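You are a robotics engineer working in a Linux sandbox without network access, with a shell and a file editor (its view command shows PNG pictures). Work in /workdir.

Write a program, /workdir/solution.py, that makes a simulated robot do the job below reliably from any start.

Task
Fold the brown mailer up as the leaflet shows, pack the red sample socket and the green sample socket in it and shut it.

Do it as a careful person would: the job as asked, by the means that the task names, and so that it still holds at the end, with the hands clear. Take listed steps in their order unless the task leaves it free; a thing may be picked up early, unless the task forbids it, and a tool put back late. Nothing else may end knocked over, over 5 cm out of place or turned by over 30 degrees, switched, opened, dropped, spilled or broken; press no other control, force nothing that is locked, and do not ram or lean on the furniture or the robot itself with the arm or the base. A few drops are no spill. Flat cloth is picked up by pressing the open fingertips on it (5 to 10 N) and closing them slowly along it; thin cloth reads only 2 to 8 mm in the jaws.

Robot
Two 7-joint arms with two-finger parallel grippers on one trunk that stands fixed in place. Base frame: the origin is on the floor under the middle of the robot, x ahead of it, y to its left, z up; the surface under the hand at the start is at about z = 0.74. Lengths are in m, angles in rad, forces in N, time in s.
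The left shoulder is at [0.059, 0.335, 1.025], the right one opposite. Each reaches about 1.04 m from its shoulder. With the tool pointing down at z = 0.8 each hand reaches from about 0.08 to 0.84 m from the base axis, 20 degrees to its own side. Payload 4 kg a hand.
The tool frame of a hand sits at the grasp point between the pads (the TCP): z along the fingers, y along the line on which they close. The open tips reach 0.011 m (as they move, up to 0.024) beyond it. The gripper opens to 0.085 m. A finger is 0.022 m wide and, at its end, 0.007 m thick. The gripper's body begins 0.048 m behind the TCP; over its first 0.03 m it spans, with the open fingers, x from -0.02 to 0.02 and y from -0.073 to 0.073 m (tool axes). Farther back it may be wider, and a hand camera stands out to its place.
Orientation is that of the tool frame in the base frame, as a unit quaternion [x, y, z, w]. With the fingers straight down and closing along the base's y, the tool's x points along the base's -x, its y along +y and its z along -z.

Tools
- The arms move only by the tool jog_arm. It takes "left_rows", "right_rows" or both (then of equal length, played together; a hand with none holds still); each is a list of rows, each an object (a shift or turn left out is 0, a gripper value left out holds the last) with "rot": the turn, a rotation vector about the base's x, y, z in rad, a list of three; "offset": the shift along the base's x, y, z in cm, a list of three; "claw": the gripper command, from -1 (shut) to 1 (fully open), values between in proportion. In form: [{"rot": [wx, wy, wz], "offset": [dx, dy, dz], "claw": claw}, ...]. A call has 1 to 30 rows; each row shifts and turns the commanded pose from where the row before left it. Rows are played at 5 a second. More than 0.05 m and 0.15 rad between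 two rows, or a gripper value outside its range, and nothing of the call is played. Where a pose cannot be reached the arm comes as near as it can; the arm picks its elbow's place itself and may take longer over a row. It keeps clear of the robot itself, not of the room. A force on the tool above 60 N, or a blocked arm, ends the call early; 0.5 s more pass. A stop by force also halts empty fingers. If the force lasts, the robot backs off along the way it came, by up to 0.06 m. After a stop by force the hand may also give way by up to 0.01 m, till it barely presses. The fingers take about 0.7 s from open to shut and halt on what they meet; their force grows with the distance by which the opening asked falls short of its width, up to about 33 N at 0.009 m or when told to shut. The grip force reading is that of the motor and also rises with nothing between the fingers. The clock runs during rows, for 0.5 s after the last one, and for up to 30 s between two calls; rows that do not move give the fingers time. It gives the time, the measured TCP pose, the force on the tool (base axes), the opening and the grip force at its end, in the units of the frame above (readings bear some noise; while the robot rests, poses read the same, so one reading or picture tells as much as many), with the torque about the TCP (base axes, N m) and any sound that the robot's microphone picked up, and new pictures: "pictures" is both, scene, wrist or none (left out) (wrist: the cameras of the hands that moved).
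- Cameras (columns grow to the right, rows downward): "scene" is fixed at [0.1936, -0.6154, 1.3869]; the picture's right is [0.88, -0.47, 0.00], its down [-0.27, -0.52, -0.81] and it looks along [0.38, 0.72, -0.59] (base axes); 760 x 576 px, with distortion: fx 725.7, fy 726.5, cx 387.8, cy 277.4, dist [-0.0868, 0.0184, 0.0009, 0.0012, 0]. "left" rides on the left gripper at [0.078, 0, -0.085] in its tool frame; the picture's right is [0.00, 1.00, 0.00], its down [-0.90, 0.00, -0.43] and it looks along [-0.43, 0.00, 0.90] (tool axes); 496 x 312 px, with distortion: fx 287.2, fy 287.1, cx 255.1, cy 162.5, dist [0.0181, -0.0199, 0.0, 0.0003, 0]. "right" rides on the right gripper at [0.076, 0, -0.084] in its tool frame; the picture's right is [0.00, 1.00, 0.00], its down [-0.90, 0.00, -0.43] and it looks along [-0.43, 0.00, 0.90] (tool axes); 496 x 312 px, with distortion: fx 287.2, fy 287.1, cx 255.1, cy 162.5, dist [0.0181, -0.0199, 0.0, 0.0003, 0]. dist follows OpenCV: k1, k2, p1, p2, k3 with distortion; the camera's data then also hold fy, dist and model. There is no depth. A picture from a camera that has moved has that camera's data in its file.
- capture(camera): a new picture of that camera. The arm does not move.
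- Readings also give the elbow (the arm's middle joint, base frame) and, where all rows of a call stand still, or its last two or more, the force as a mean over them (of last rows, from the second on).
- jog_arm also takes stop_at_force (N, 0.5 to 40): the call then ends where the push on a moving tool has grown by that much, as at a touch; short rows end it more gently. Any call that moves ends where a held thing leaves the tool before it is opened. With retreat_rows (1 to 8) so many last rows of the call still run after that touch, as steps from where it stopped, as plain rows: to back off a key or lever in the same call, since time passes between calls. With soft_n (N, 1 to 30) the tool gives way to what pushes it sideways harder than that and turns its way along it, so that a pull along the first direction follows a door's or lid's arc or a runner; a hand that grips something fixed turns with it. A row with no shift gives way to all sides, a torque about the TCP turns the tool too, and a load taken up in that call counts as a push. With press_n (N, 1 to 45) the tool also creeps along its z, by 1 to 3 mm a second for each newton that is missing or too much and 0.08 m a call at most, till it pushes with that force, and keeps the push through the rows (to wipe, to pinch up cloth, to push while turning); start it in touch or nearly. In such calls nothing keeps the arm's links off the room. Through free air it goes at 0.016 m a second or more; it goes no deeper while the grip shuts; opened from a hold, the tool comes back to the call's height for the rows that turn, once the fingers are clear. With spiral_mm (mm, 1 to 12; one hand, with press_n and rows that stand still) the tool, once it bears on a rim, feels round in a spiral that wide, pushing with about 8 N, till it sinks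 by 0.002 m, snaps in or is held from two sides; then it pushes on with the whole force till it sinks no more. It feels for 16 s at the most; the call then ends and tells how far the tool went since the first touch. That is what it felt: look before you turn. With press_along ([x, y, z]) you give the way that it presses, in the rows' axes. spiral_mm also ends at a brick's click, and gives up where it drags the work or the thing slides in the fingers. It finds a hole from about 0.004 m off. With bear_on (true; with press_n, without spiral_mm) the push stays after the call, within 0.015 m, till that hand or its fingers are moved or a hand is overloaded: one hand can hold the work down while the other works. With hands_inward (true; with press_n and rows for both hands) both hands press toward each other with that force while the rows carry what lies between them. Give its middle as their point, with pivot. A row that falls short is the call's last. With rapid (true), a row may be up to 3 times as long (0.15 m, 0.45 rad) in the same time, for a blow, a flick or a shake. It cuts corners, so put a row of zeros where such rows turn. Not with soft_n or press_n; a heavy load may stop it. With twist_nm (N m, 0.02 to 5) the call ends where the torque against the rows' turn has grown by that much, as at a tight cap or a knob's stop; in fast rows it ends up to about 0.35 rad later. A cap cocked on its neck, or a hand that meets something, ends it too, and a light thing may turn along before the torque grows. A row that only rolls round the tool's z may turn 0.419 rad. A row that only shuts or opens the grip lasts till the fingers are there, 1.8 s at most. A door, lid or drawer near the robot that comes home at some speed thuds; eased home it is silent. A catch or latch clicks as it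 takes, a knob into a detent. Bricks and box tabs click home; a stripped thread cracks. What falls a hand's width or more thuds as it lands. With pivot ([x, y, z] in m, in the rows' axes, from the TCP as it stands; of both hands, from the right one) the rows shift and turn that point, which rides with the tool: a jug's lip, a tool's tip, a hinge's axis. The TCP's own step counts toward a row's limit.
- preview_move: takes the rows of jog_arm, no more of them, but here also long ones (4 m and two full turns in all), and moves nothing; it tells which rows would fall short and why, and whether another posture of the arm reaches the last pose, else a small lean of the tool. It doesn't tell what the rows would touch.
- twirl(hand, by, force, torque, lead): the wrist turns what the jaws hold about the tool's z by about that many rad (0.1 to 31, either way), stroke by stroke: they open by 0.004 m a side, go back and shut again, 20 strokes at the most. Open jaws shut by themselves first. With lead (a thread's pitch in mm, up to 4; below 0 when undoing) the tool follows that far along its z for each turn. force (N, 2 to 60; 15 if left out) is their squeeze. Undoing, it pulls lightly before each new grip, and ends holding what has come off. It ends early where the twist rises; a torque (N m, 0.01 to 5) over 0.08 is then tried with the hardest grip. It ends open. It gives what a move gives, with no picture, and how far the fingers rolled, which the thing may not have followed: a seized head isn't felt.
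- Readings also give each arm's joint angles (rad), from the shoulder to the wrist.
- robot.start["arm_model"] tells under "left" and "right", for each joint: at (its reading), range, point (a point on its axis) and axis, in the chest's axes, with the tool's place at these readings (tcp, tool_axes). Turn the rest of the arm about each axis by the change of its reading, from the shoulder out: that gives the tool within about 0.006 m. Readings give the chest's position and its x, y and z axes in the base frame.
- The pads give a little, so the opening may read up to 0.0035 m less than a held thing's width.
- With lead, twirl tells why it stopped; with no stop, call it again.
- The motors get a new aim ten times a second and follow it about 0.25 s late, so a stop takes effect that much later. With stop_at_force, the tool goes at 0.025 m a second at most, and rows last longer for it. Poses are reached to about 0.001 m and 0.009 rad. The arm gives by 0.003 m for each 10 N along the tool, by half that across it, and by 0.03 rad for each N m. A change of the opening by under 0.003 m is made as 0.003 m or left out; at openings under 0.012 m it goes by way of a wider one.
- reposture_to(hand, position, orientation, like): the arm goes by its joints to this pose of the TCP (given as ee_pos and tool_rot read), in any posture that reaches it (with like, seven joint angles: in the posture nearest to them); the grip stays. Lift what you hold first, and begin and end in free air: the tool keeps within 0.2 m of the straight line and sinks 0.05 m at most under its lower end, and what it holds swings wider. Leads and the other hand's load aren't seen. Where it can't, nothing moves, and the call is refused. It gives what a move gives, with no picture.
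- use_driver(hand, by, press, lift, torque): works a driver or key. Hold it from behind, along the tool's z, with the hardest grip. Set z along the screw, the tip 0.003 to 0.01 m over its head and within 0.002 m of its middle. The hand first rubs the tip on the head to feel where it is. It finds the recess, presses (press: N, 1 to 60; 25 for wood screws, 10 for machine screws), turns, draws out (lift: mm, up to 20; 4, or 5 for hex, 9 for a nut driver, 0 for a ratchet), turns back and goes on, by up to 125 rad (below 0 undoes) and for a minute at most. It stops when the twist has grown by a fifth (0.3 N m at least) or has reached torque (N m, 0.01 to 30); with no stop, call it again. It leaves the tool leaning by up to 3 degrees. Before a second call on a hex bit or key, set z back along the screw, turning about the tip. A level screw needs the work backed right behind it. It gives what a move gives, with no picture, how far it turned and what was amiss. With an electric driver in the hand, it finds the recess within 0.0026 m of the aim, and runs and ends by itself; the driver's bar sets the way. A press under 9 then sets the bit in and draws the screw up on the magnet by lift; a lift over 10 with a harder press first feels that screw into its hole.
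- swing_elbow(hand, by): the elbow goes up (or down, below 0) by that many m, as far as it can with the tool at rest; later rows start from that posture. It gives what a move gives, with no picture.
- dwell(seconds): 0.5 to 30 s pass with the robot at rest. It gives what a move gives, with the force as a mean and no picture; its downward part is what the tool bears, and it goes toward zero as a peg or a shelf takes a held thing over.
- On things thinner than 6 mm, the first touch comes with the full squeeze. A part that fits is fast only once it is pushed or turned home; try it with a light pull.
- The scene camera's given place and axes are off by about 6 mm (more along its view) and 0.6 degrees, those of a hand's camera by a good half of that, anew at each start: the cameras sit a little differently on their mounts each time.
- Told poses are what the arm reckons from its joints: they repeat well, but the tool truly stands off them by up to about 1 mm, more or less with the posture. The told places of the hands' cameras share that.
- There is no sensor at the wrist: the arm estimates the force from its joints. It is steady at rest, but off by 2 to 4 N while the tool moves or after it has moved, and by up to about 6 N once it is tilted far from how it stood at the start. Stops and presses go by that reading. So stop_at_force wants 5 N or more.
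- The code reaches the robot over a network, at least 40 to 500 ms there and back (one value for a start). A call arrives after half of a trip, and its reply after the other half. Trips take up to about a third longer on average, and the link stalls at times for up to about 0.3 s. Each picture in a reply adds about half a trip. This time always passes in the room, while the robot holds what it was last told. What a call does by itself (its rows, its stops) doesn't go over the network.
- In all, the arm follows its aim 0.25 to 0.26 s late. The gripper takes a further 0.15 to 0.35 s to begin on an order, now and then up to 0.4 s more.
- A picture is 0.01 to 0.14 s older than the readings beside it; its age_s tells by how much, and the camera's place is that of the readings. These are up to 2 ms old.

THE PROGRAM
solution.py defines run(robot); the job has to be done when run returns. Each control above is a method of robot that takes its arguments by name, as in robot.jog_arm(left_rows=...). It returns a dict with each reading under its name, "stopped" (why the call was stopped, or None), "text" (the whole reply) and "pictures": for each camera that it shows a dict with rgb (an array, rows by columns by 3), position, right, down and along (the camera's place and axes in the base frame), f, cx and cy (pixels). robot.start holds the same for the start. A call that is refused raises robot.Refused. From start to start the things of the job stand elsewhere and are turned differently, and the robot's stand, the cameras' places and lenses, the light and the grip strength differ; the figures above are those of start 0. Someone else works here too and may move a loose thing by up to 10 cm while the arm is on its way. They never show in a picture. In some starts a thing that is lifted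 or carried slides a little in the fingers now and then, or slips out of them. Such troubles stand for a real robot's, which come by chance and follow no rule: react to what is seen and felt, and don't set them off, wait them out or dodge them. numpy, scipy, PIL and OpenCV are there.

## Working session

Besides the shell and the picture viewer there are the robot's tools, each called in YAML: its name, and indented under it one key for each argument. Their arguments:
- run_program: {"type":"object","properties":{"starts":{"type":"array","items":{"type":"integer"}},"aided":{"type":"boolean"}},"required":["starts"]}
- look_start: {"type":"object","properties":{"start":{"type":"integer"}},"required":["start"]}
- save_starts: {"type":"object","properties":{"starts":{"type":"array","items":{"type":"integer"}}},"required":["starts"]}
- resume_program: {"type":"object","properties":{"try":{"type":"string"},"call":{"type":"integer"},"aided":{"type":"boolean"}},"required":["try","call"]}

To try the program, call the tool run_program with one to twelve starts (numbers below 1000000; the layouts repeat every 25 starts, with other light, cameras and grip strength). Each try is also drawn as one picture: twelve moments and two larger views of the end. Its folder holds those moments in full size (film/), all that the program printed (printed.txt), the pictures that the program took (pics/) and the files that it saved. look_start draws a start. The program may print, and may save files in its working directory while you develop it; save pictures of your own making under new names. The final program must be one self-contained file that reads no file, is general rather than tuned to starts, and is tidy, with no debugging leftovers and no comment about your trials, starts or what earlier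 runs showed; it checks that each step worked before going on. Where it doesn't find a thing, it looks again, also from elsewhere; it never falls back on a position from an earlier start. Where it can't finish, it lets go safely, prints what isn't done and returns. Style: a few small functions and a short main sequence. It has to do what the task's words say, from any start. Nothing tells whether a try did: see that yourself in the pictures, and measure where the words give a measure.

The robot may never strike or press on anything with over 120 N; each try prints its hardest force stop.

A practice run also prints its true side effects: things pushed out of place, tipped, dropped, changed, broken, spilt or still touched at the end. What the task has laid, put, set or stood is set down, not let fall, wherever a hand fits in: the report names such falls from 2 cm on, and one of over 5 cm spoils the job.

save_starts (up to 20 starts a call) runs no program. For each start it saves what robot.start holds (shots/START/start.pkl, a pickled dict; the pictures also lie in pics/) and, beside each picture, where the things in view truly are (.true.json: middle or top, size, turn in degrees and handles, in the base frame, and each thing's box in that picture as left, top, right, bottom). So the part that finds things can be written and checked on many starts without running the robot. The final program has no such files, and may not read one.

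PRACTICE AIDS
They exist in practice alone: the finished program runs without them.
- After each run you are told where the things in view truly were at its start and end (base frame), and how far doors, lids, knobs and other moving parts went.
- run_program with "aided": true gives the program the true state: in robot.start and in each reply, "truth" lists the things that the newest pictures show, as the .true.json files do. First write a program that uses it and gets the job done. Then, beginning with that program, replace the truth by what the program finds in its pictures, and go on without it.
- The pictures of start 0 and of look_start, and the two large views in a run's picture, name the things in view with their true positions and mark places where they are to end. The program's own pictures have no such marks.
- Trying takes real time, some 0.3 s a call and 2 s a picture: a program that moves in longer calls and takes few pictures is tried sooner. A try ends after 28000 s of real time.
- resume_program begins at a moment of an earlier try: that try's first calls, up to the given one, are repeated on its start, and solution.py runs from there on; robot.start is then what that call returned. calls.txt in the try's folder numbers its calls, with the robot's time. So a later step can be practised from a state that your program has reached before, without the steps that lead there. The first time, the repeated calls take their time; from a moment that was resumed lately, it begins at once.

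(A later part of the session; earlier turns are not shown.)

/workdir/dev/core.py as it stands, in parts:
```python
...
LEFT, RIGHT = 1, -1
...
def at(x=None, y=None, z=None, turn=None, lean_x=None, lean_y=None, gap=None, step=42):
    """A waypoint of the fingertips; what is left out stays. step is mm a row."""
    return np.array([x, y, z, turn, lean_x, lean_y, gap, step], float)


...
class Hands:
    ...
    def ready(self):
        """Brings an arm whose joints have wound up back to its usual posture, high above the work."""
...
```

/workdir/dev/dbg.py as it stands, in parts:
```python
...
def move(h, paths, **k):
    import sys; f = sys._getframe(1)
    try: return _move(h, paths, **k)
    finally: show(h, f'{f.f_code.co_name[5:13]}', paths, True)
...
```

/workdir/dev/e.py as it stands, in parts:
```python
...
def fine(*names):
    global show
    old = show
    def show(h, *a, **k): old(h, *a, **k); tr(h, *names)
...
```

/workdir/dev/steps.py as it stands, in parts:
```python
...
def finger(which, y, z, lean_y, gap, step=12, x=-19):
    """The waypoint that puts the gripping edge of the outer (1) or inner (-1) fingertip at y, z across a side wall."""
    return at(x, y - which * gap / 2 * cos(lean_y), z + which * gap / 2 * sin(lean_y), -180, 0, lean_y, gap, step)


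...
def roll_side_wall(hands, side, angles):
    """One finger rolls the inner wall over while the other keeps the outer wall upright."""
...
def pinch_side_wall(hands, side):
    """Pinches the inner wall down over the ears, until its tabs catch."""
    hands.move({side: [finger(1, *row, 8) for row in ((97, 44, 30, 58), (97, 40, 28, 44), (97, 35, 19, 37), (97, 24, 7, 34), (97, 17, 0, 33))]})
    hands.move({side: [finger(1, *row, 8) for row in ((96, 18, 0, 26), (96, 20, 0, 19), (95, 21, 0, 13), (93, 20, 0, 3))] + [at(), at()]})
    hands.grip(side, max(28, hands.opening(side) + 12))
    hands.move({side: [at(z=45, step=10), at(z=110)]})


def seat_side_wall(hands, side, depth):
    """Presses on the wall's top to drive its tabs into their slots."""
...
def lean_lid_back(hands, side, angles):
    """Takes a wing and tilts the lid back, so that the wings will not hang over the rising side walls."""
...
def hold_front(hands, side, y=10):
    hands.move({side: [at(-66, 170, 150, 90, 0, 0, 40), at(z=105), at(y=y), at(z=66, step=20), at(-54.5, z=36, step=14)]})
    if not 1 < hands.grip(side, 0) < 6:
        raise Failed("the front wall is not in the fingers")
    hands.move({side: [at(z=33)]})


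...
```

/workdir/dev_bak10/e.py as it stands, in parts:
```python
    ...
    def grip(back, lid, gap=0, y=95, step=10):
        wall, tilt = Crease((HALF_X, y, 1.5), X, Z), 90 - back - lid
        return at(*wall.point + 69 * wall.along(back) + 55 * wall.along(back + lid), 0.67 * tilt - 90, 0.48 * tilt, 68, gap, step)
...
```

```bash
cd /workdir; sed -n 1,60p dev/eyes.py
```

```text
# ---------------------------------------------------------------- seeing


def prism(outline, low, high):
    """Points all along the two rims of an upright prism."""
    corners = np.array(outline, float)
    rim = np.vstack([np.linspace(a, b, int(np.linalg.norm(b - a) / 6) + 1, endpoint=False)
                     for a, b in zip(corners, np.roll(corners, -1, axis=0))])
    return np.vstack([np.c_[rim, np.full(len(rim), z)] for z in (low, high)])


def rectangle(x0, x1, y0, y1):
    return [(x0, y0), (x1, y0), (x1, y1), (x0, y1)]


def mailer_panels():
    """For each panel of the flat mailer: its parent, a point on its crease, the crease's axis and its outline."""
    tuck = [(228, 77.5), (270, 77.5), (284, 71.6), (290, 57.5)]
    ear = [(57.5, 90), (120.5, 90), (119, 114), (105, 139.5), (57.5, 139.5)]
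    wing = [(126, 82), (127, 91), (137, 114), (152, 132), (170, 142), (200, 142), (221, 82)]
    panels = {"front": ("floor", (-54, 0), Y, rectangle(-123, -54, -90, 90)),
              "back": ("floor", (54, 0), -Y, rectangle(54, 123, -90, 90)),
              "lid": ("back", (123, 0), -Y, rectangle(123, 228, -82, 82)),
              "flap": ("lid", (228, 0), -Y, tuck + [(x, -y) for x, y in tuck[::-1]])}
    for side in NAME:
        for name, parent, crease, outline in (
                ("front ear", "front", 90, [(-x, y) for x, y in ear]), ("back ear", "back", 90, ear),
                ("wing", "lid", 82, wing), ("outer", "floor", 93.3, rectangle(-55, 55, 93.3, 162.3)),
                ("top", ("outer", side), 162.3, rectangle(-51, 51, 162.3, 169.1)),
                ("inner", ("top", side), 169.1, rectangle(-49, 49, 169.1, 237.3))):
            panels[name, side] = (parent, (0, side * crease), side * X, [(x, side * y) for x, y in outline])
    return panels


class Mailer:
    """The mailer's shape. Its values are x, y and yaw, then the angle of each crease."""

    panels = mailer_panels()
    points = {name: prism(panel[3], 0, 3) for name, panel in panels.items()}
    floor = prism(rectangle(-54, 54, -93.3, 93.3), 0, 3)
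    index = {name: 3 + i for i, name in enumerate(panels)}

    def solids(self, values):
        frames = {"floor": (spin(values[2]).as_matrix(), np.array([*values[:2], TABLE]))}
        solids = [self.floor @ frames["floor"][0].T + frames["floor"][1]]
        for (name, (parent, crease, axis, _)), angle in zip(self.panels.items(), values[3:]):
            turn, shift = frames[parent]
            folded = turn @ cv2.Rodrigues(axis * np.radians(angle))[0]
            frames[name] = folded, shift + (turn - folded) @ [*crease, 1.5]
            solids.append(self.points[name] @ folded.T + frames[name][1])
        return solids


class Socket:
    """The coloured parts of a socket: flange, lid and hinge. Its values are x, y and yaw."""

    parts = [prism([(x * a, y * b) for x, y, pair in ((1, 1, 1), (-1, 1, -1), (-1, -1, 1), (1, -1, -1))
                    for a, b in ((24, 21), (21, 24))[::pair]], 39.5, 45),
```

```bash
cd /workdir; cat dev/e.py; cat dev/dev.py; cat dev/mk.sh dev/sum.sh dev/seg.sh
```

```text
def snap(h, *cams):
    if 'sim' in globals(): return
    for c in cams: h.robot.capture(camera=c)
    say('   ', ' '.join(f'{short(k)}={v:.0f}' for k, v in sorted(ANG.items()) if not isinstance(v, dict) and abs(v) > 3)); ANG.clear()
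def tr(h, *names):
    say('    ', [(short(t['name'][13:]), t['now']) for t in h.state['truth'] if 'now' in t and short(t['name'][13:]) in names])
def fine(*names):
    global show
    old = show
    def show(h, *a, **k): old(h, *a, **k); tr(h, *names)
def exp(h, e, sides=(LEFT, RIGHT)):
    fine('back')
    for side in sides:
        upright = ["front", "back"] + [(name, side) for name in ("outer", "top", "inner", "front ear", "back ear")]
        h.heard = ""; h.ready(); lock_side_wall(h, side, e.angles); e.check(dict.fromkeys(upright, 88))


# ---- development only (perception logging) ----
ANG = {}; DATA = []; SHOTS = []
TN = {'front': 'front wall', 'back': 'back wall', 'lid': 'lid', 'flap': 'tuck flap'}
for sd in NAME:
    for k, n in (('front ear', 'front ear'), ('back ear', 'back ear'), ('wing', 'lid wing'), ('outer', 'outer wall'), ('top', 'wall top'), ('inner', 'inner wall')): TN[k, sd] = NAME[sd] + ' ' + n
class Spy:
    def __init__(s, robot): s.r = robot; s.start = robot.start; s.Refused = robot.Refused
    def __getattr__(s, k): return getattr(s.r, k)
    def capture(s, camera):
        out = s.r.capture(camera=camera); NCALL[0] += 1; s.last = out
        for t in out.get('truth', []):
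            if t['name'].startswith('brown mailer ') and 'now' in t: ANG[t['name'][13:]] = t['now']
            if 'sample socket' in t['name'] or t['name'] == 'brown mailer': ANG[t['name']] = t
        return out
_view, _survey, _check, _sight, _still, _find, _fm = Eyes.view, Eyes.survey, Eyes.check, Eyes.sight, Eyes.still_there, Eyes.find_socket, Eyes.find_mailer
def view(e, side):
    v = _view(e, side); h = e.hands
    SHOTS.append((side, h.tip(side)[3], h.robot.last['pictures'][NAME[side]], h.measured(side), h.opening(side))); return v
def survey(e):
    ANG.clear(); return _survey(e)
def keep(e, tag, n, **k):
    h = e.hands; m = ANG.get('brown mailer')
    o, yaw = (np.array(m['centre']) * 1000, (m['yaw'] + 180) % 180 - 90) if m else (h.origin.copy(), h.yaw)
    DATA.append(dict(tag=tag, call=NCALL[0], views=SHOTS[-n:], angles=dict(ANG), origin=o, yaw=yaw, state=(h.origin.copy(), h.yaw, dict(e.angles), dict(e.mounts), dict(h.heading)), **k))
    return o, yaw, m
def tell(e, tag, n, exp={}):
    h = e.hands; o, yaw, m = keep(e, tag, n, expected=exp); t = ''
    for k, a in e.angles.items():
        tr = ANG.get(TN[k])
        if k in exp and (len(exp) < 4 or abs(a - exp[k]) > 5) or tr is not None and abs(tr - a) > 7: t += f" {short(TN[k])}={a:.0f}/{'?' if tr is None else round(tr)}"
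    t += ' [%.0f,%.0f,%.0f]' % (e.angles['front'], e.angles['back'], e.angles['lid'])
    mis = Fit(Mailer(), e.views[:4], card, e.mounts).misfit(np.r_[h.origin[:2], h.yaw, list(e.angles.values())])
    say(f"LOOK #{NCALL[0]} {tag} ({h.origin[0]:.0f},{h.origin[1]:.0f},{h.yaw:.0f})" + (' e(%.0f,%.0f,%.1f)' % (*(h.origin - o)[:2], h.yaw - yaw) if m else '') + (f' mis{mis:.3f}' if mis > .004 else '') + t)
    say('  truth', ' '.join(f'{short(k)}={v:.0f}' for k, v in sorted(ANG.items()) if not isinstance(v, dict) and abs(v) > 3))
def check(e, exp):
    ok = _check(e, exp); tell(e, STEP[0] + ('' if ok else ' NOT'), 4, exp); return ok
def find_mailer(e):
    _fm(e); tell(e, 'flat', 8); say('  mounts', e.mounts)
def serr(c, w):
    t = ANG.get(c + ' sample socket')
    if w is None or not t: return f'{w}'
    a = t['yaw'] + 90; d = spin(-a).apply(np.r_[w[:2] - np.array(t['centre'][:2]) * 1000, 0]) - [6.5, 0, 0]
    return f"({w[0]:.0f},{w[1]:.0f}) e({d[0]:.1f},{d[1]:.1f}" + (f",{(w[2] - a + 180) % 360 - 180:.0f})" if abs(w[2]) < 600 else ')') + (f" tilt{t['tilt']}" if t['tilt'] else '')
def sight(e, side, c):
    ANG.pop(c + ' sample socket', None); w = _sight(e, side, c); keep(e, 'socket ' + c, 1); say(f'SIGHT #{NCALL[0]}', c, 'z%.0f' % e.hands.tip(side)[2], serr(c, w)); return w
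def still(e, side, c, w):
    ok = _still(e, side, c, w); keep(e, 'between ' + c, 1, socket=w)
    say('SIGHT still', ok, '%.2f' % Fit(Socket(), [View(side, SHOTS[-1][2], *SHOTS[-1][3], SHOTS[-1][4])], tint(c), e.mounts).misfit(w), serr(c, w)); return ok
def find(e, c):
    n = len(SHOTS); w = _find(e, c)
    if len(SHOTS) > n: keep(e, 'scan ' + c, len(SHOTS) - n)
    say('  find', c, len(SHOTS) - n, serr(c, w)); return w
Eyes.view, Eyes.survey, Eyes.check, Eyes.sight, Eyes.still_there, Eyes.find_socket, Eyes.find_mailer = view, survey, check, sight, still, find, find_mailer
STEP = ['']
def named(f):
    def g(*a, **k):
        STEP[0] = f.__name__.replace('fold_', '').replace('_side', '').replace('_wall', '') + (' ' + a[2] if f.__name__ == 'pack_socket' else ' ' + 'RL'[a[1] > 0])
        try: return f(*a, **k)
        except Failed as x: say('STOPPED', STEP[0], x); raise
    return g
for n in 'drag_flat fold_front_wall raise_back_wall crease_back_wall slide_box fold_ears raise_side_wall lock_side_wall pack_socket fold_flap fold_wing shut_lid'.split(): globals()[n] = named(globals()[n])
_grip = Hands.grip
def grip(h, side, gap):
    o = _grip(h, side, gap); show(h, 'grip%.0f' % gap, [side]); return o
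Hands.grip = grip
def restore(h, e, st, call):
    h.origin, h.yaw, e.angles, e.mounts, h.heading = np.array(st[0]), st[1], st[2], {k: np.array(v) for k, v in st[3].items()}, st[4]; NCALL[0] = call
_ready = Hands.ready
def ready(h):
    j = {s: np.degrees(h.state[NAME[s] + '_joint angles']).round().astype(int).tolist() for s in NAME}; n = NCALL[0]; _ready(h)
    say('NOTE reposture' if NCALL[0] > n else '  joints', j[1], j[-1])
Hands.ready = ready
#!/bin/bash
# mk.sh 'statements' [RUN CALL] -> solution.py (development build); RUN CALL restores the state saved at that call
cd /workdir
R=""
if [ -n "$2" ]; then R=$(python3 -c "
import pickle
d=[d for d in pickle.load(open('runs/$2/data.pkl','rb')) if d['call']<=$3][-1]; s=d['state']
print('restore(h,e,',([float(v) for v in s[0]],float(s[1]),{k:float(v) for k,v in s[2].items()},{k:v.tolist() for k,v in s[3].items()},{k:float(v) for k,v in s[4].items()}),',$3)')"); fi
{ cat dev/core.py dev/eyes.py dev/steps.py dev/pack.py dev/main.py dev/dbg.py dev/dev.py dev/e.py; cat <<F
def stages(h,e,a=0,b=9):
    for f in list(STAGES.values())[a:b]: f(h,e)
def run(robot):
    h=Hands(Spy(robot)); e=Eyes(h)
    $R
    try: exec('''$1''',dict(globals(),h=h,e=e)); say('DONE t=%.0f'%h.state['clock'])
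    except (Failed,robot.Refused) as x: say('FAILED',x)
    except Exception:
        import traceback; say('FAILED',traceback.format_exc())
    finally: pickle.dump(DATA,open('data.pkl','wb'))
F
} > solution.py
python3 -m py_compile solution.py
#!/bin/bash
# summary of all starts of a run: sum.sh [run] [pattern]
n=$(ls -d /workdir/runs/* | tail -1 | sed 's/.*runs\///; s/_.*//'); n=${1:-$n}
for d in /workdir/runs/${n}_*; do echo "== $(basename $d)"; grep -E "${2:-^(LOOK|STOPPED|FAILED|DONE|SIGHT|NOTE)|out of reach|stopped|heard}" $d/log.txt | sed 's/approached as far as the arm can//; s/^LOOK //' | cut -c1-${3:-200}; done
#!/bin/bash
# seg.sh RUN_startS FROM TO [width]: log lines of calls FROM..TO
awk -v a=$2 -v b=$3 '/^#[0-9]+/{n=substr($1,2)+0} /^LOOK #/{n=substr($2,2)+0} n>=a && n<=b' /workdir/runs/$1/log.txt | grep -v '^  ' | sed 's/ t=[0-9]*//; s/ M(-\?[0-2],-\?[0-2],[12]|-\?[01],0)//; s/the force on the tool passed its limit at//; s/(the readings are.*//; s/(the held thing.*//' | cut -c1-${4:-170}
```

```bash
cd /workdir; for s in 184 193 188 194 197 198 176 177 180 185 181 178; do echo "== $s"; awk '/^LOOK/{if ($3=="lock") exit} {print}' runs/048_start$s/log.txt | grep -v '^  \|^LOOK' | grep -o '^#[0-9]* [a-z_0-9]*\| back=-\?[0-9]*' | awk '/^#/{n=$0;next}{printf "%s:%s ", substr(n,2,8), substr($1,6)}'; echo; done
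```

```text
== 184
39 p:19 40 p:2 41 _back:89 43 _back:42 56 e_bac:137 57 e_bac:143 58 wait:148 59 e_bac:87 68 grip0:85 90 ears:88 91 ears:82 109 ears:88 110 ears:84 170 grip:81 174 e_ba:90 175 grip:86 177 side:83 
== 193
80 p:14 81 p:-0 82 _back:86 84 _back:40 96 e_bac:137 97 e_bac:143 98 wait:149 99 e_bac:88 121 grip:85 124 _box:83 139 ears:86 140 ears:82 162 ears:86 163 ears:84 228 grip:81 232 e_ba:88 233 grip:86 236 side:84 
== 188
39 p:12 40 p:-0 41 _back:84 43 _back:41 57 e_bac:137 58 e_bac:144 59 wait:149 60 e_bac:89 69 grip0:87 88 ears:82 106 ears:86 107 ears:83 167 e_ba:89 174 _sid:87 
== 194
45 _back:86 47 _back:41 62 e_bac:137 63 e_bac:143 64 wait:148 65 e_bac:88 78 grip0:85 97 ears:82 115 ears:86 116 ears:81 178 e_ba:90 179 grip:87 
== 197
45 _back:85 47 _back:40 62 e_bac:137 63 e_bac:143 64 wait:149 65 e_bac:88 80 grip0:86 99 ears:83 117 ears:87 118 ears:84 174 grip:82 178 e_ba:90 179 grip:87 182 side:85 
== 198
38 p:16 39 p:-0 40 _back:87 42 _back:41 55 e_bac:137 56 e_bac:143 57 wait:148 58 e_bac:88 71 grip0:85 74 _box:83 88 ears:87 89 ears:82 108 ears:87 109 ears:83 166 e_ba:81 168 e_ba:89 169 grip:87 
== 176
39 _back:86 41 _back:41 54 e_bac:137 55 e_bac:144 56 wait:149 57 e_bac:88 70 grip0:86 89 ears:83 107 ears:86 108 ears:83 166 grip:81 170 e_ba:90 171 grip:87 175 wait:85 
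== 177
41 p:14 42 p:-0 43 _back:85 45 _back:40 58 e_bac:137 59 e_bac:143 60 wait:148 61 e_bac:88 74 grip0:85 93 ears:82 111 ears:86 112 ears:82 170 e_ba:80 171 grip:83 172 e_ba:90 173 grip:87 180 grip:85 
== 180
39 _back:87 41 _back:41 54 e_bac:137 55 e_bac:144 56 wait:149 57 e_bac:88 66 grip0:86 85 ears:80 103 ears:87 104 ears:83 162 grip:81 166 e_ba:90 167 grip:87 
== 185
43 _back:85 45 _back:40 58 e_bac:137 59 e_bac:143 60 wait:148 61 e_bac:88 71 :86 74 ears:82 93 ears:87 94 ears:81 152 e_ba:89 153 grip:87 
== 181
41 p:14 42 p:-0 43 _back:85 45 _back:40 58 e_bac:136 59 e_bac:142 60 wait:148 61 e_bac:88 78 ears:78 80 ears:75 137 ears:86 138 ears:84 162 _sid:81 183 _sid:78 198 grip:69 199 e_ba:84 200 grip:88 202 side:81 203 side:69 
== 178
105 p:14 106 p:-0 107 _bac:86 109 _bac:41 125 e_ba:137 126 e_ba:144 127 wait:149 128 e_ba:88 155 grip:86 175 ears:83 197 ears:86 198 ears:82 263 grip:80 267 e_ba:90 268 grip:87 
```

```bash
cd /workdir
python3 - <<'E'
import re
s=open('dev/steps.py').read()
s=s.replace("""(93, 20, 0, 3))] + [at(), at()]})
""","""(93, 20, 0, 3))] + [at(), at()]})
    hands.move({side: [at(z=12, step=4)]})
""")
open('dev/steps.py','w').write(s)
s=open('dev/e.py').read()
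s=s.replace("fine('back')","fine('back','front','Lwalltop','Linner')")
open('dev/e.py','w').write(s)
E
dev/mk.sh 'exp(h,e,[LEFT])' 048_start184 167; cat dev/dbg.py
```

```text
# ---- development only ----
import pickle
np.set_printoptions(suppress=True, precision=1, linewidth=200)
LOG = open('log.txt', 'w'); KEEP = []; FILM = []; NCALL = [0]; VIEW = [(200, 30)]
def say(*a): print(*a, file=LOG, flush=True)
def truth(h, name):
    for t in h.state.get('truth', []):
        if t['name'] == name: return t
def true_frame(h):
    t = truth(h, 'brown mailer')
    if t: h.origin[:2] = np.array(t['centre'][:2]) * 1000; h.yaw = (t['yaw'] + 180) % 180 - 90
def short(n): return n.replace('left ', 'L').replace('right ', 'R').replace(' wall', '').replace('lid wing','wing').replace('front ear','fe').replace('back ear','be').replace('tuck ','').replace(' ', '')
def show(h, tag, sides=(), snap=False):
    t = f"#{NCALL[0]} {tag} t={h.state['clock']:.0f}"
    for s in sides:
        t += f" {NAME[s][0]}({','.join('%.0f' % v for v in h.tip(s)[:3])}) F({','.join('%.0f' % v for v in h.force(s))})"
        if 'sim' not in globals(): t += ' j%.0f,%.0f,%.0f' % tuple(np.degrees(h.state[NAME[s] + '_joint angles'])[[2, 5, 6]])
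        if abs(h.opening(s) - h.gap[s]) > 2: t += f" o{h.opening(s):.1f}"
    for x in sorted(h.state.get('truth', []), key=lambda x: x['name']):
        n = x['name']
        if n == 'brown mailer':
            d = spin(-h.yaw).apply(np.array(x['centre']) * 1000 - h.origin)
            t += f" M({d[0]:.0f},{d[1]:.0f},{d[2]:.0f}|{(x['yaw'] + 180 - h.yaw) % 180 - 90:.0f},{x['tilt']})"
        elif n.startswith('brown mailer') and 'now' in x and abs(x['now'] - LAST.get(n, 0)) > 1.9:
            t += f" {short(n[13:])}={x['now']:.0f}"; LAST[n] = x['now']
    extra = [l for l in h.state['text'].split('\n') if l and not l.startswith(('clock', 'stops so far', 'left_', 'right_', 'chest', 'left joints', 'right joints'))]
    t += ' ' + ' | '.join(extra)[:200]
    if 'sim' in globals():
        t += ' ' + h.robot.contacts()
        if snap: FILM.append(h.robot.draw(*VIEW[0])); cv2.putText(FILM[-1], tag, (4, 16), 0, .5, (0, 0, 255), 1)
    say(t)
LAST = {}
_move, _wait, _note = Hands.move, Hands.wait, Hands.note
def note(h, reply):
    NCALL[0] += 1; _note(h, reply)

def move(h, paths, **k):
    import sys; f = sys._getframe(1)
    try: return _move(h, paths, **k)
    finally: show(h, f'{f.f_code.co_name[5:13]}', paths, True)
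def wait(h, s): _wait(h, s); show(h, 'wait')
Hands.move, Hands.wait, Hands.note = move, wait, note
```

resume_program:
  try: "048_start184"
  call: 167
  aided: true

```text
start 184: the program ran to its end; ended at 508 s after 35 calls; force stops 0; side effects: none; picture: runs/050_start184/film.png
truly, at the start (base frame, m): brown mailer middle [0.451, 0.112, 0.741], turned -105.0 degrees; red sample socket middle [0.618, 0.325, 0.768], turned 62.0 degrees; brown mailer inside top [0.455, 0.111, 0.743], turned -105.0 degrees; green sample socket middle [0.636, -0.136, 0.768], turned 4.0 degrees; socket lid middle [0.615, 0.327, 0.794], turned to -0.0 degrees (shut 0.0, open 115.0); blackened bulb middle [0.363, -0.495, 0.781], turned -90.0 degrees; scrap tray middle [0.478, -0.63, 0.757], turned -90.0 degrees; brown mailer left inner wall middle [0.505, 0.308, 0.741], turned to 0.0 degrees (shut 90.0, open 0.0); yellow plug middle [0.494, 0.442, 0.746], turned 90.0 degrees; brown mailer left wall top middle [0.495, 0.272, 0.741], turned to 0.0 degrees (shut 90.0, open 0.0); new bulb middle [0.363, -0.435, 0.781], turned -90.0 degrees; green plug middle [0.442, 0.442, 0.746], turned 90.0 degrees; brown mailer left outer wall middle [0.485, 0.236, 0.741], turned to -0.0 degrees (shut 90.0, open 0.0); bulb holder middle [0.363, -0.465, 0.75], turned -90.0 degrees; red plug middle [0.39, 0.442, 0.746], turned 90.0 degrees; brown mailer left back ear middle [0.565, 0.199, 0.741], turned to 0.0 degrees (shut 90.0, open 0.0)
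truly, at the end (base frame, m): brown mailer middle [0.452, 0.112, 0.741], turned -88.0 degrees; brown mailer inside top [0.456, 0.112, 0.743], turned -88.0 degrees; green sample socket middle [0.636, -0.136, 0.768], turned 4.0 degrees; brown mailer left lid wing middle [0.506, 0.221, 0.863], turned to 1.4 degrees (shut 90.0, open 0.0); brown mailer right lid wing middle [0.513, 0.007, 0.863], turned to 0.7 degrees (shut 90.0, open 0.0); brown mailer tuck flap middle [0.512, 0.114, 0.946], turned to 1.1 degrees (shut 90.0, open 0.0); brown mailer right inner wall middle [0.458, -0.067, 0.809], turned to 8.3 degrees (shut 90.0, open 0.0); brown mailer left wall top middle [0.449, 0.202, 0.81], turned to 92.1 degrees (shut 90.0, open 0.0); brown mailer lid middle [0.51, 0.114, 0.863], turned to 0.5 degrees (shut 90.0, open 0.0); brown mailer right wall top middle [0.457, -0.04, 0.783], turned to 1.1 degrees (shut 90.0, open 0.0); brown mailer left outer wall middle [0.449, 0.206, 0.776], turned to 89.6 degrees (shut 90.0, open 0.0); brown mailer left inner wall middle [0.45, 0.199, 0.776], turned to 87.3 degrees (shut 90.0, open 0.0); brown mailer right front ear middle [0.425, 0.019, 0.775], turned to 84.4 degrees (shut 90.0, open 0.0); brown mailer right back ear middle [0.486, 0.022, 0.775], turned to 85.8 degrees (shut 90.0, open 0.0); brown mailer left back ear middle [0.481, 0.203, 0.775], turned to 89.5 degrees (shut 90.0, open 0.0); brown mailer right outer wall middle [0.456, -0.009, 0.761], turned to 35.1 degrees (shut 90.0, open 0.0)
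truly, parts that move: socket lid turns from 0 (shut) to 115 (open) degrees: -0 at the start, -0 to -0 on the way, -0 at the end; brown mailer left inner wall turns from 90 (shut) to 0 (open) degrees: 0 at the start, 0 to 109.9 on the way, 87.3 at the end; brown mailer left wall top turns from 90 (shut) to 0 (open) degrees: 0 at the start, 0 to 93.1 on the way, 92.1 at the end; brown mailer left outer wall turns from 90 (shut) to 0 (open) degrees: -0 at the start, -0 to 90.4 on the way, 89.6 at the end; brown mailer left back ear turns from 90 (shut) to 0 (open) degrees: 0 at the start, 0 to 90 on the way, 89.5 at the end; brown mailer left lid wing turns from 90 (shut) to 0 (open) degrees: -0 at the start, -0.6 to 1.5 on the way, 1.4 at the end; brown mailer right lid wing turns from 90 (shut) to 0 (open) degrees: 0.8 at the start, 0.7 to 0.8 on the way, 0.7 at the end; brown mailer tuck flap turns from 90 (shut) to 0 (open) degrees: 1.1 at the start, 1.1 to 1.1 on the way, 1.1 at the end
```

```bash
cd /workdir; cat runs/050_start184/log.txt | cut -c1-220 | sed -n '18,80p'
```

```text
#178 lid_back t=458 l(63,171,161) F(-0,-0,-2) j-65,65,101 M(-2,0,1|0,0) 
     [('front', 89.7), ('Linner', 8.9), ('back', 82.8), ('Lwalltop', 1.3)]
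#179 back_wal t=464 l(55,95,125) F(-0,0,-2) j-66,47,105 M(-2,0,1|0,0) back=86 
     [('front', 89.7), ('Linner', 8.9), ('Lwalltop', 1.3), ('back', 86.2)]
#180 back_wal t=469 l(-15,200,175) F(1,-0,-0) j-87,63,148 M(-2,1,2|0,0) 
     [('front', 89.7), ('Linner', 8.9), ('back', 85.1), ('Lwalltop', 1.3)]
#181 side_wal t=472 l(-20,119,91) F(1,1,-1) j-79,43,146 M(-2,0,2|0,0) Lbe=89 Lfe=89 Linner=12 Louter=86 Lwalltop=5 
     [('Linner', 12.4), ('Lwalltop', 4.9), ('front', 89.7), ('back', 84.7)]
#182 side_wal t=475 l(-19,72,59) F(-1,0,3) j-69,33,132 M(-2,0,1|0,0) Linner=22 Louter=90 Lwalltop=68 
     [('Lwalltop', 68.2), ('Linner', 21.8), ('front', 89.7), ('back', 84.6)]
#183 wait t=477 M(-2,1,2|0,0) back=84 Linner=20 
     [('Lwalltop', 69.7), ('Linner', 19.9), ('front', 89.7), ('back', 84.3)]
#184 _side_wa t=480 l(-19,81,18) F(1,-1,2) j-50,45,108 M(-3,1,2|0,0) Linner=63 Lwalltop=93 
     [('Linner', 63.0), ('Lwalltop', 93.1), ('front', 89.7), ('back', 84.4)]
#185 _side_wa t=481 l(-20,92,21) F(2,-3,4) j-51,45,109 o9.1 M(-2,1,2|0,0) Linner=110 Lwalltop=70 
     [('Linner', 109.9), ('Lwalltop', 70.2), ('front', 89.8), ('back', 84.2)]
#186 _side_wa t=482 l(-20,91,20) F(-1,1,20) j-50,45,109 o9.1 M(-3,1,2|0,0) 
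     [('Linner', 109.3), ('Lwalltop', 70.8), ('front', 89.7), ('back', 84.2)]
#187 grip28 t=484 l(-20,91,21) F(2,-1,-1) j-50,45,109 M(-2,0,2|0,0) Linner=106 Lwalltop=73 
     [('Linner', 105.7), ('Lwalltop', 73.4), ('front', 89.7), ('back', 84.1)]
#188 _side_wa t=486 l(-19,92,110) F(1,1,-0) j-61,56,119 M(-2,1,2|0,0) 
     [('front', 89.7), ('Lwalltop', 73.9), ('Linner', 105.3), ('back', 84.0)]
#189 side_wal t=487 l(-15,89,109) F(0,-0,2) j-61,57,120 M(-2,1,2|0,0) 
     [('front', 89.7), ('Lwalltop', 74.0), ('Linner', 105.1), ('back', 83.9)]
#190 grip0 t=488 l(-15,89,109) F(0,-0,2) j-61,57,120 M(-2,1,2|0,0) 
     [('front', 89.7), ('Lwalltop', 74.3), ('Linner', 104.9), ('back', 83.8)]
#191 side_wal t=490 l(-15,88,71) F(-2,0,25) j-56,52,115 M(-3,0,2|0,0) back=87 Linner=88 Lwalltop=92 heard: click, click
     [('Lwalltop', 91.8), ('front', 89.7), ('Linner', 88.5), ('back', 87.0)]
#192 wait t=492 M(-3,0,1|0,0) 
     [('Lwalltop', 93.1), ('front', 89.7), ('Linner', 87.3), ('back', 87.3)]
#193 side_wal t=493 l(-15,90,120) F(1,-0,1) j-61,58,120 M(-3,1,2|0,0) 
     [('front', 89.8), ('Lwalltop', 92.1), ('Linner', 87.3), ('back', 87.9)]
#194 ront_go t=494 r(-56,52,36) F(0,0,-0) j3,46,-134 o2.9 M(-3,0,3|0,1) 
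     [('front', 89.8), ('Lwalltop', 92.1), ('Linner', 87.3), ('back', 88.0)]
#195 grip28 t=495 r(-56,52,37) F(0,0,0) j3,46,-134 M(-3,0,1|0,0) 
     [('front', 89.8), ('Lwalltop', 92.1), ('Linner', 87.3), ('back', 88.0)]
#196 ront_go t=498 r(-64,169,101) F(2,0,1) j5,46,-124 M(-3,0,1|0,0) 
     [('Lwalltop', 92.1), ('Linner', 87.3)]
#197  t=502 l(-9,149,250) F(1,-0,-1) j-81,65,138 r(-11,151,249) F(-0,-0,-0) j-22,57,-32 M(-3,0,1|0,0) 
     [('Lwalltop', 92.1), ('Linner', 87.3)]
#200  t=508 l(-11,150,250) F(1,-0,0) j-32,64,-6 r(-10,150,249) F(2,-1,-1) j-67,59,115 M(-3,0,1|0,0) 
     [('Lwalltop', 92.1), ('Linner', 87.3)]
LOOK #202 lock L (452,112,2) e(0,-0,0.1) mis0.006 [91,88,1]
  truth Lbe=90 Lfe=90 Linner=87 Louter=90 Lwalltop=92 Rbe=86 Rfe=84 Rinner=8 Router=35
DONE t=508
```

```bash
cd /workdir; cat >> dev/e.py <<'E'
def exp2(h, e, side=LEFT):
    fine('back','front','Lwalltop','Linner')
    h.heard = ""; h.ready()
    hold_front(h, -side, 52)
    lean_lid_back(h, side, e.angles)
    h.move({side: [at(y=200, z=175), at(-15, turn=-180, lean_y=25)]})
    roll_side_wall(h, side, e.angles)
    h.move({side: [finger(1, *row, 8) for row in ((97, 44, 30, 58), (97, 40, 28, 44), (97, 35, 19, 37), (97, 24, 7, 34), (97, 17, 0, 33))]})
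    h.move({side: [finger(1, *row, 8) for row in ((96, 18, 0, 26), (96, 20, 0, 19), (95, 21, 0, 13), (93, 20, 0, 3))] + [at(), at()]})
    h.move({side: [at(z=15, step=5), at(z=14, gap=15), at(z=8, step=1.5), at(), at()]})
    h.grip(side, 28)
    h.move({side: [at(z=45, step=10), at(z=110)]})
    seat_side_wall(h, side, 62)
E
dev/mk.sh 'exp2(h,e)' 048_start184 167
```

```text
(no output)
```

resume_program:
  try: "048_start184"
  call: 167
  aided: true

```text
start 184: the program ran to its end; ended at 488 s after 25 calls; force stops 0; side effects: sample box front is still touched; picture: runs/051_start184/film.png
truly, at the start (base frame, m): brown mailer middle [0.451, 0.112, 0.741], turned -105.0 degrees; red sample socket middle [0.618, 0.325, 0.768], turned 62.0 degrees; brown mailer inside top [0.455, 0.111, 0.743], turned -105.0 degrees; green sample socket middle [0.636, -0.136, 0.768], turned 4.0 degrees; socket lid middle [0.615, 0.327, 0.794], turned to -0.0 degrees (shut 0.0, open 115.0); blackened bulb middle [0.363, -0.495, 0.781], turned -90.0 degrees; scrap tray middle [0.478, -0.63, 0.757], turned -90.0 degrees; brown mailer left inner wall middle [0.505, 0.308, 0.741], turned to 0.0 degrees (shut 90.0, open 0.0); yellow plug middle [0.494, 0.442, 0.746], turned 90.0 degrees; brown mailer left wall top middle [0.495, 0.272, 0.741], turned to 0.0 degrees (shut 90.0, open 0.0); new bulb middle [0.363, -0.435, 0.781], turned -90.0 degrees; green plug middle [0.442, 0.442, 0.746], turned 90.0 degrees; brown mailer left outer wall middle [0.485, 0.236, 0.741], turned to -0.0 degrees (shut 90.0, open 0.0); bulb holder middle [0.363, -0.465, 0.75], turned -90.0 degrees; red plug middle [0.39, 0.442, 0.746], turned 90.0 degrees; brown mailer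 left back ear middle [0.565, 0.199, 0.741], turned to 0.0 degrees (shut 90.0, open 0.0)
truly, at the end (base frame, m): brown mailer middle [0.453, 0.112, 0.742], turned -88.0 degrees; brown mailer inside top [0.457, 0.113, 0.743], turned -88.0 degrees; green sample socket middle [0.636, -0.136, 0.768], turned 4.0 degrees; brown mailer right front ear middle [0.425, 0.019, 0.775], turned to 84.2 degrees (shut 90.0, open 0.0); brown mailer front wall middle [0.399, 0.111, 0.776], turned to 89.7 degrees (shut 90.0, open 0.0); brown mailer left inner wall middle [0.449, 0.22, 0.817], turned to 61.6 degrees (shut 90.0, open 0.0); brown mailer left lid wing middle [0.522, 0.222, 0.861], turned to -0.5 degrees (shut 90.0, open 0.0); brown mailer right outer wall middle [0.457, -0.009, 0.762], turned to 35.6 degrees (shut 90.0, open 0.0); brown mailer left wall top middle [0.448, 0.25, 0.798], turned to 41.3 degrees (shut 90.0, open 0.0); brown mailer right back ear middle [0.491, 0.022, 0.778], turned to 85.8 degrees (shut 90.0, open 0.0); brown mailer left front ear middle [0.42, 0.203, 0.775], turned to 86.1 degrees (shut 90.0, open 0.0); brown mailer right wall top middle [0.457, -0.04, 0.784], turned to 1.2 degrees (shut 90.0, open 0.0); brown mailer left back ear middle [0.485, 0.205, 0.778], turned to 85.7 degrees (shut 90.0, open 0.0); brown mailer left outer wall middle [0.449, 0.228, 0.768], turned to 50.1 degrees (shut 90.0, open 0.0); brown mailer lid middle [0.526, 0.115, 0.862], turned to 0.3 degrees (shut 90.0, open 0.0); brown mailer back wall middle [0.512, 0.114, 0.776], turned to 81.0 degrees (shut 90.0, open 0.0)
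truly, parts that move: socket lid turns from 0 (shut) to 115 (open) degrees: -0 at the start, -0 to -0 on the way, -0 at the end; brown mailer left inner wall turns from 90 (shut) to 0 (open) degrees: 0 at the start, 0 to 110.4 on the way, 61.6 at the end; brown mailer left wall top turns from 90 (shut) to 0 (open) degrees: 0 at the start, 0 to 75.5 on the way, 41.3 at the end; brown mailer left outer wall turns from 90 (shut) to 0 (open) degrees: -0 at the start, -0 to 90.1 on the way, 50.1 at the end; brown mailer left back ear turns from 90 (shut) to 0 (open) degrees: 0 at the start, 0 to 97.1 on the way, 85.7 at the end; brown mailer left lid wing turns from 90 (shut) to 0 (open) degrees: -0 at the start, -0.5 to -0 on the way, -0.5 at the end; brown mailer right lid wing turns from 90 (shut) to 0 (open) degrees: 0.8 at the start, 0.8 to 0.8 on the way, 0.8 at the end; brown mailer tuck flap turns from 90 (shut) to 0 (open) degrees: 1.1 at the start, 1.1 to 1.1 on the way, 1.1 at the end
```

```bash
cd /workdir; cat runs/051_start184/log.txt | cut -c1-220 | sed -n '14,80p'
```

```text
#176 lid_back t=456 l(61,94,125) F(2,-2,-2) j-64,52,102 o2.9 M(-3,1,2|0,0) back=84 lid=0 
     [('front', 90.1), ('Linner', 8.9), ('Lwalltop', 1.3), ('back', 84.0)]
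#177 grip30 t=457 l(62,96,126) F(1,-0,-1) j-64,52,102 M(-2,0,2|0,0) Router=36 
     [('front', 89.8), ('Linner', 8.9), ('Lwalltop', 1.3), ('back', 83.4)]
#178 lid_back t=458 l(63,171,161) F(0,-0,-1) j-65,65,102 M(-2,0,1|0,0) 
     [('front', 89.7), ('Linner', 8.9), ('back', 82.9), ('Lwalltop', 1.3)]
#179  t=463 l(-14,200,174) F(0,-1,-0) j-87,66,149 M(-2,1,2|0,0) back=82 
     [('front', 89.7), ('back', 81.9), ('Linner', 8.9), ('Lwalltop', 1.3)]
#180 side_wal t=466 l(-20,120,92) F(0,2,-2) j-79,43,146 M(-2,0,1|0,0) Lbe=89 Lfe=89 Linner=13 Louter=86 Lwalltop=5 
     [('Linner', 12.6), ('Lwalltop', 5.0), ('front', 89.7), ('back', 81.6)]
#181 side_wal t=468 l(-20,72,60) F(1,-2,2) j-69,34,131 M(-2,1,2|0,0) Linner=22 Louter=90 Lwalltop=67 
     [('Lwalltop', 67.2), ('Linner', 22.0), ('front', 89.7), ('back', 81.6)]
#182 wait t=471 M(-2,1,2|0,0) 
     [('Lwalltop', 68.5), ('Linner', 20.5), ('front', 89.7), ('back', 81.6)]
#183  t=473 l(-20,80,18) F(-0,-1,2) j-50,45,109 M(-2,1,2|0,0) Linner=80 Lwalltop=76 
     [('Linner', 80.4), ('Lwalltop', 75.5), ('front', 89.7), ('back', 82.1)]
#184  t=475 l(-20,91,21) F(1,-2,0) j-51,45,109 o9.1 M(-3,1,2|0,0) Linner=110 Lwalltop=70 
     [('Linner', 110.4), ('Lwalltop', 69.7), ('front', 89.9), ('back', 82.1)]
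#185  t=478 l(-20,91,8) F(1,-1,0) j-49,44,108 M(-2,1,2|0,0) Linner=108 
     [('Linner', 107.9), ('Lwalltop', 68.8), ('front', 89.8), ('back', 82.0)]
#186 grip28 t=479 l(-20,91,9) F(1,-1,0) j-49,44,108 M(-3,1,2|0,0) Linner=103 Lwalltop=68 
     [('Linner', 103.2), ('Lwalltop', 67.6), ('front', 89.8), ('back', 82.0)]
#187  t=480 l(-20,92,111) F(1,0,0) j-62,57,118 M(-2,0,2|0,0) Lbe=86 Lfe=86 Linner=62 Louter=50 Lwalltop=41 
     [('front', 89.7), ('Linner', 61.6), ('Lwalltop', 41.2), ('back', 81.5)]
#188 side_wal t=481 l(-15,88,110) F(0,1,1) j-61,58,119 M(-2,0,1|0,0) 
     [('front', 89.7), ('Linner', 61.6), ('Lwalltop', 41.2), ('back', 81.2)]
#189 grip0 t=482 l(-15,88,109) F(-0,1,0) j-61,58,119 M(-2,1,2|0,0) 
     [('front', 89.7), ('Linner', 61.5), ('Lwalltop', 41.2), ('back', 80.7)]
#190 side_wal t=484 l(-15,85,74) F(-4,-2,29) j-58,52,115 M(-2,1,2|0,0) Lbe=93 Linner=74 
     [('Linner', 73.9), ('front', 89.6), ('Lwalltop', 43.0), ('back', 80.5)]
#191 wait t=486 M(-2,1,2|0,0) Lbe=97 Louter=53 
     [('Linner', 74.2), ('front', 89.6), ('Lwalltop', 42.9), ('back', 81.0)]
#192 side_wal t=488 l(-15,89,119) F(1,-1,1) j-62,58,119 M(-2,1,1|0,0) Lbe=86 Linner=62 Louter=50 
     [('front', 89.7), ('Linner', 61.6), ('Lwalltop', 41.3), ('back', 81.0)]
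DONE t=488
```

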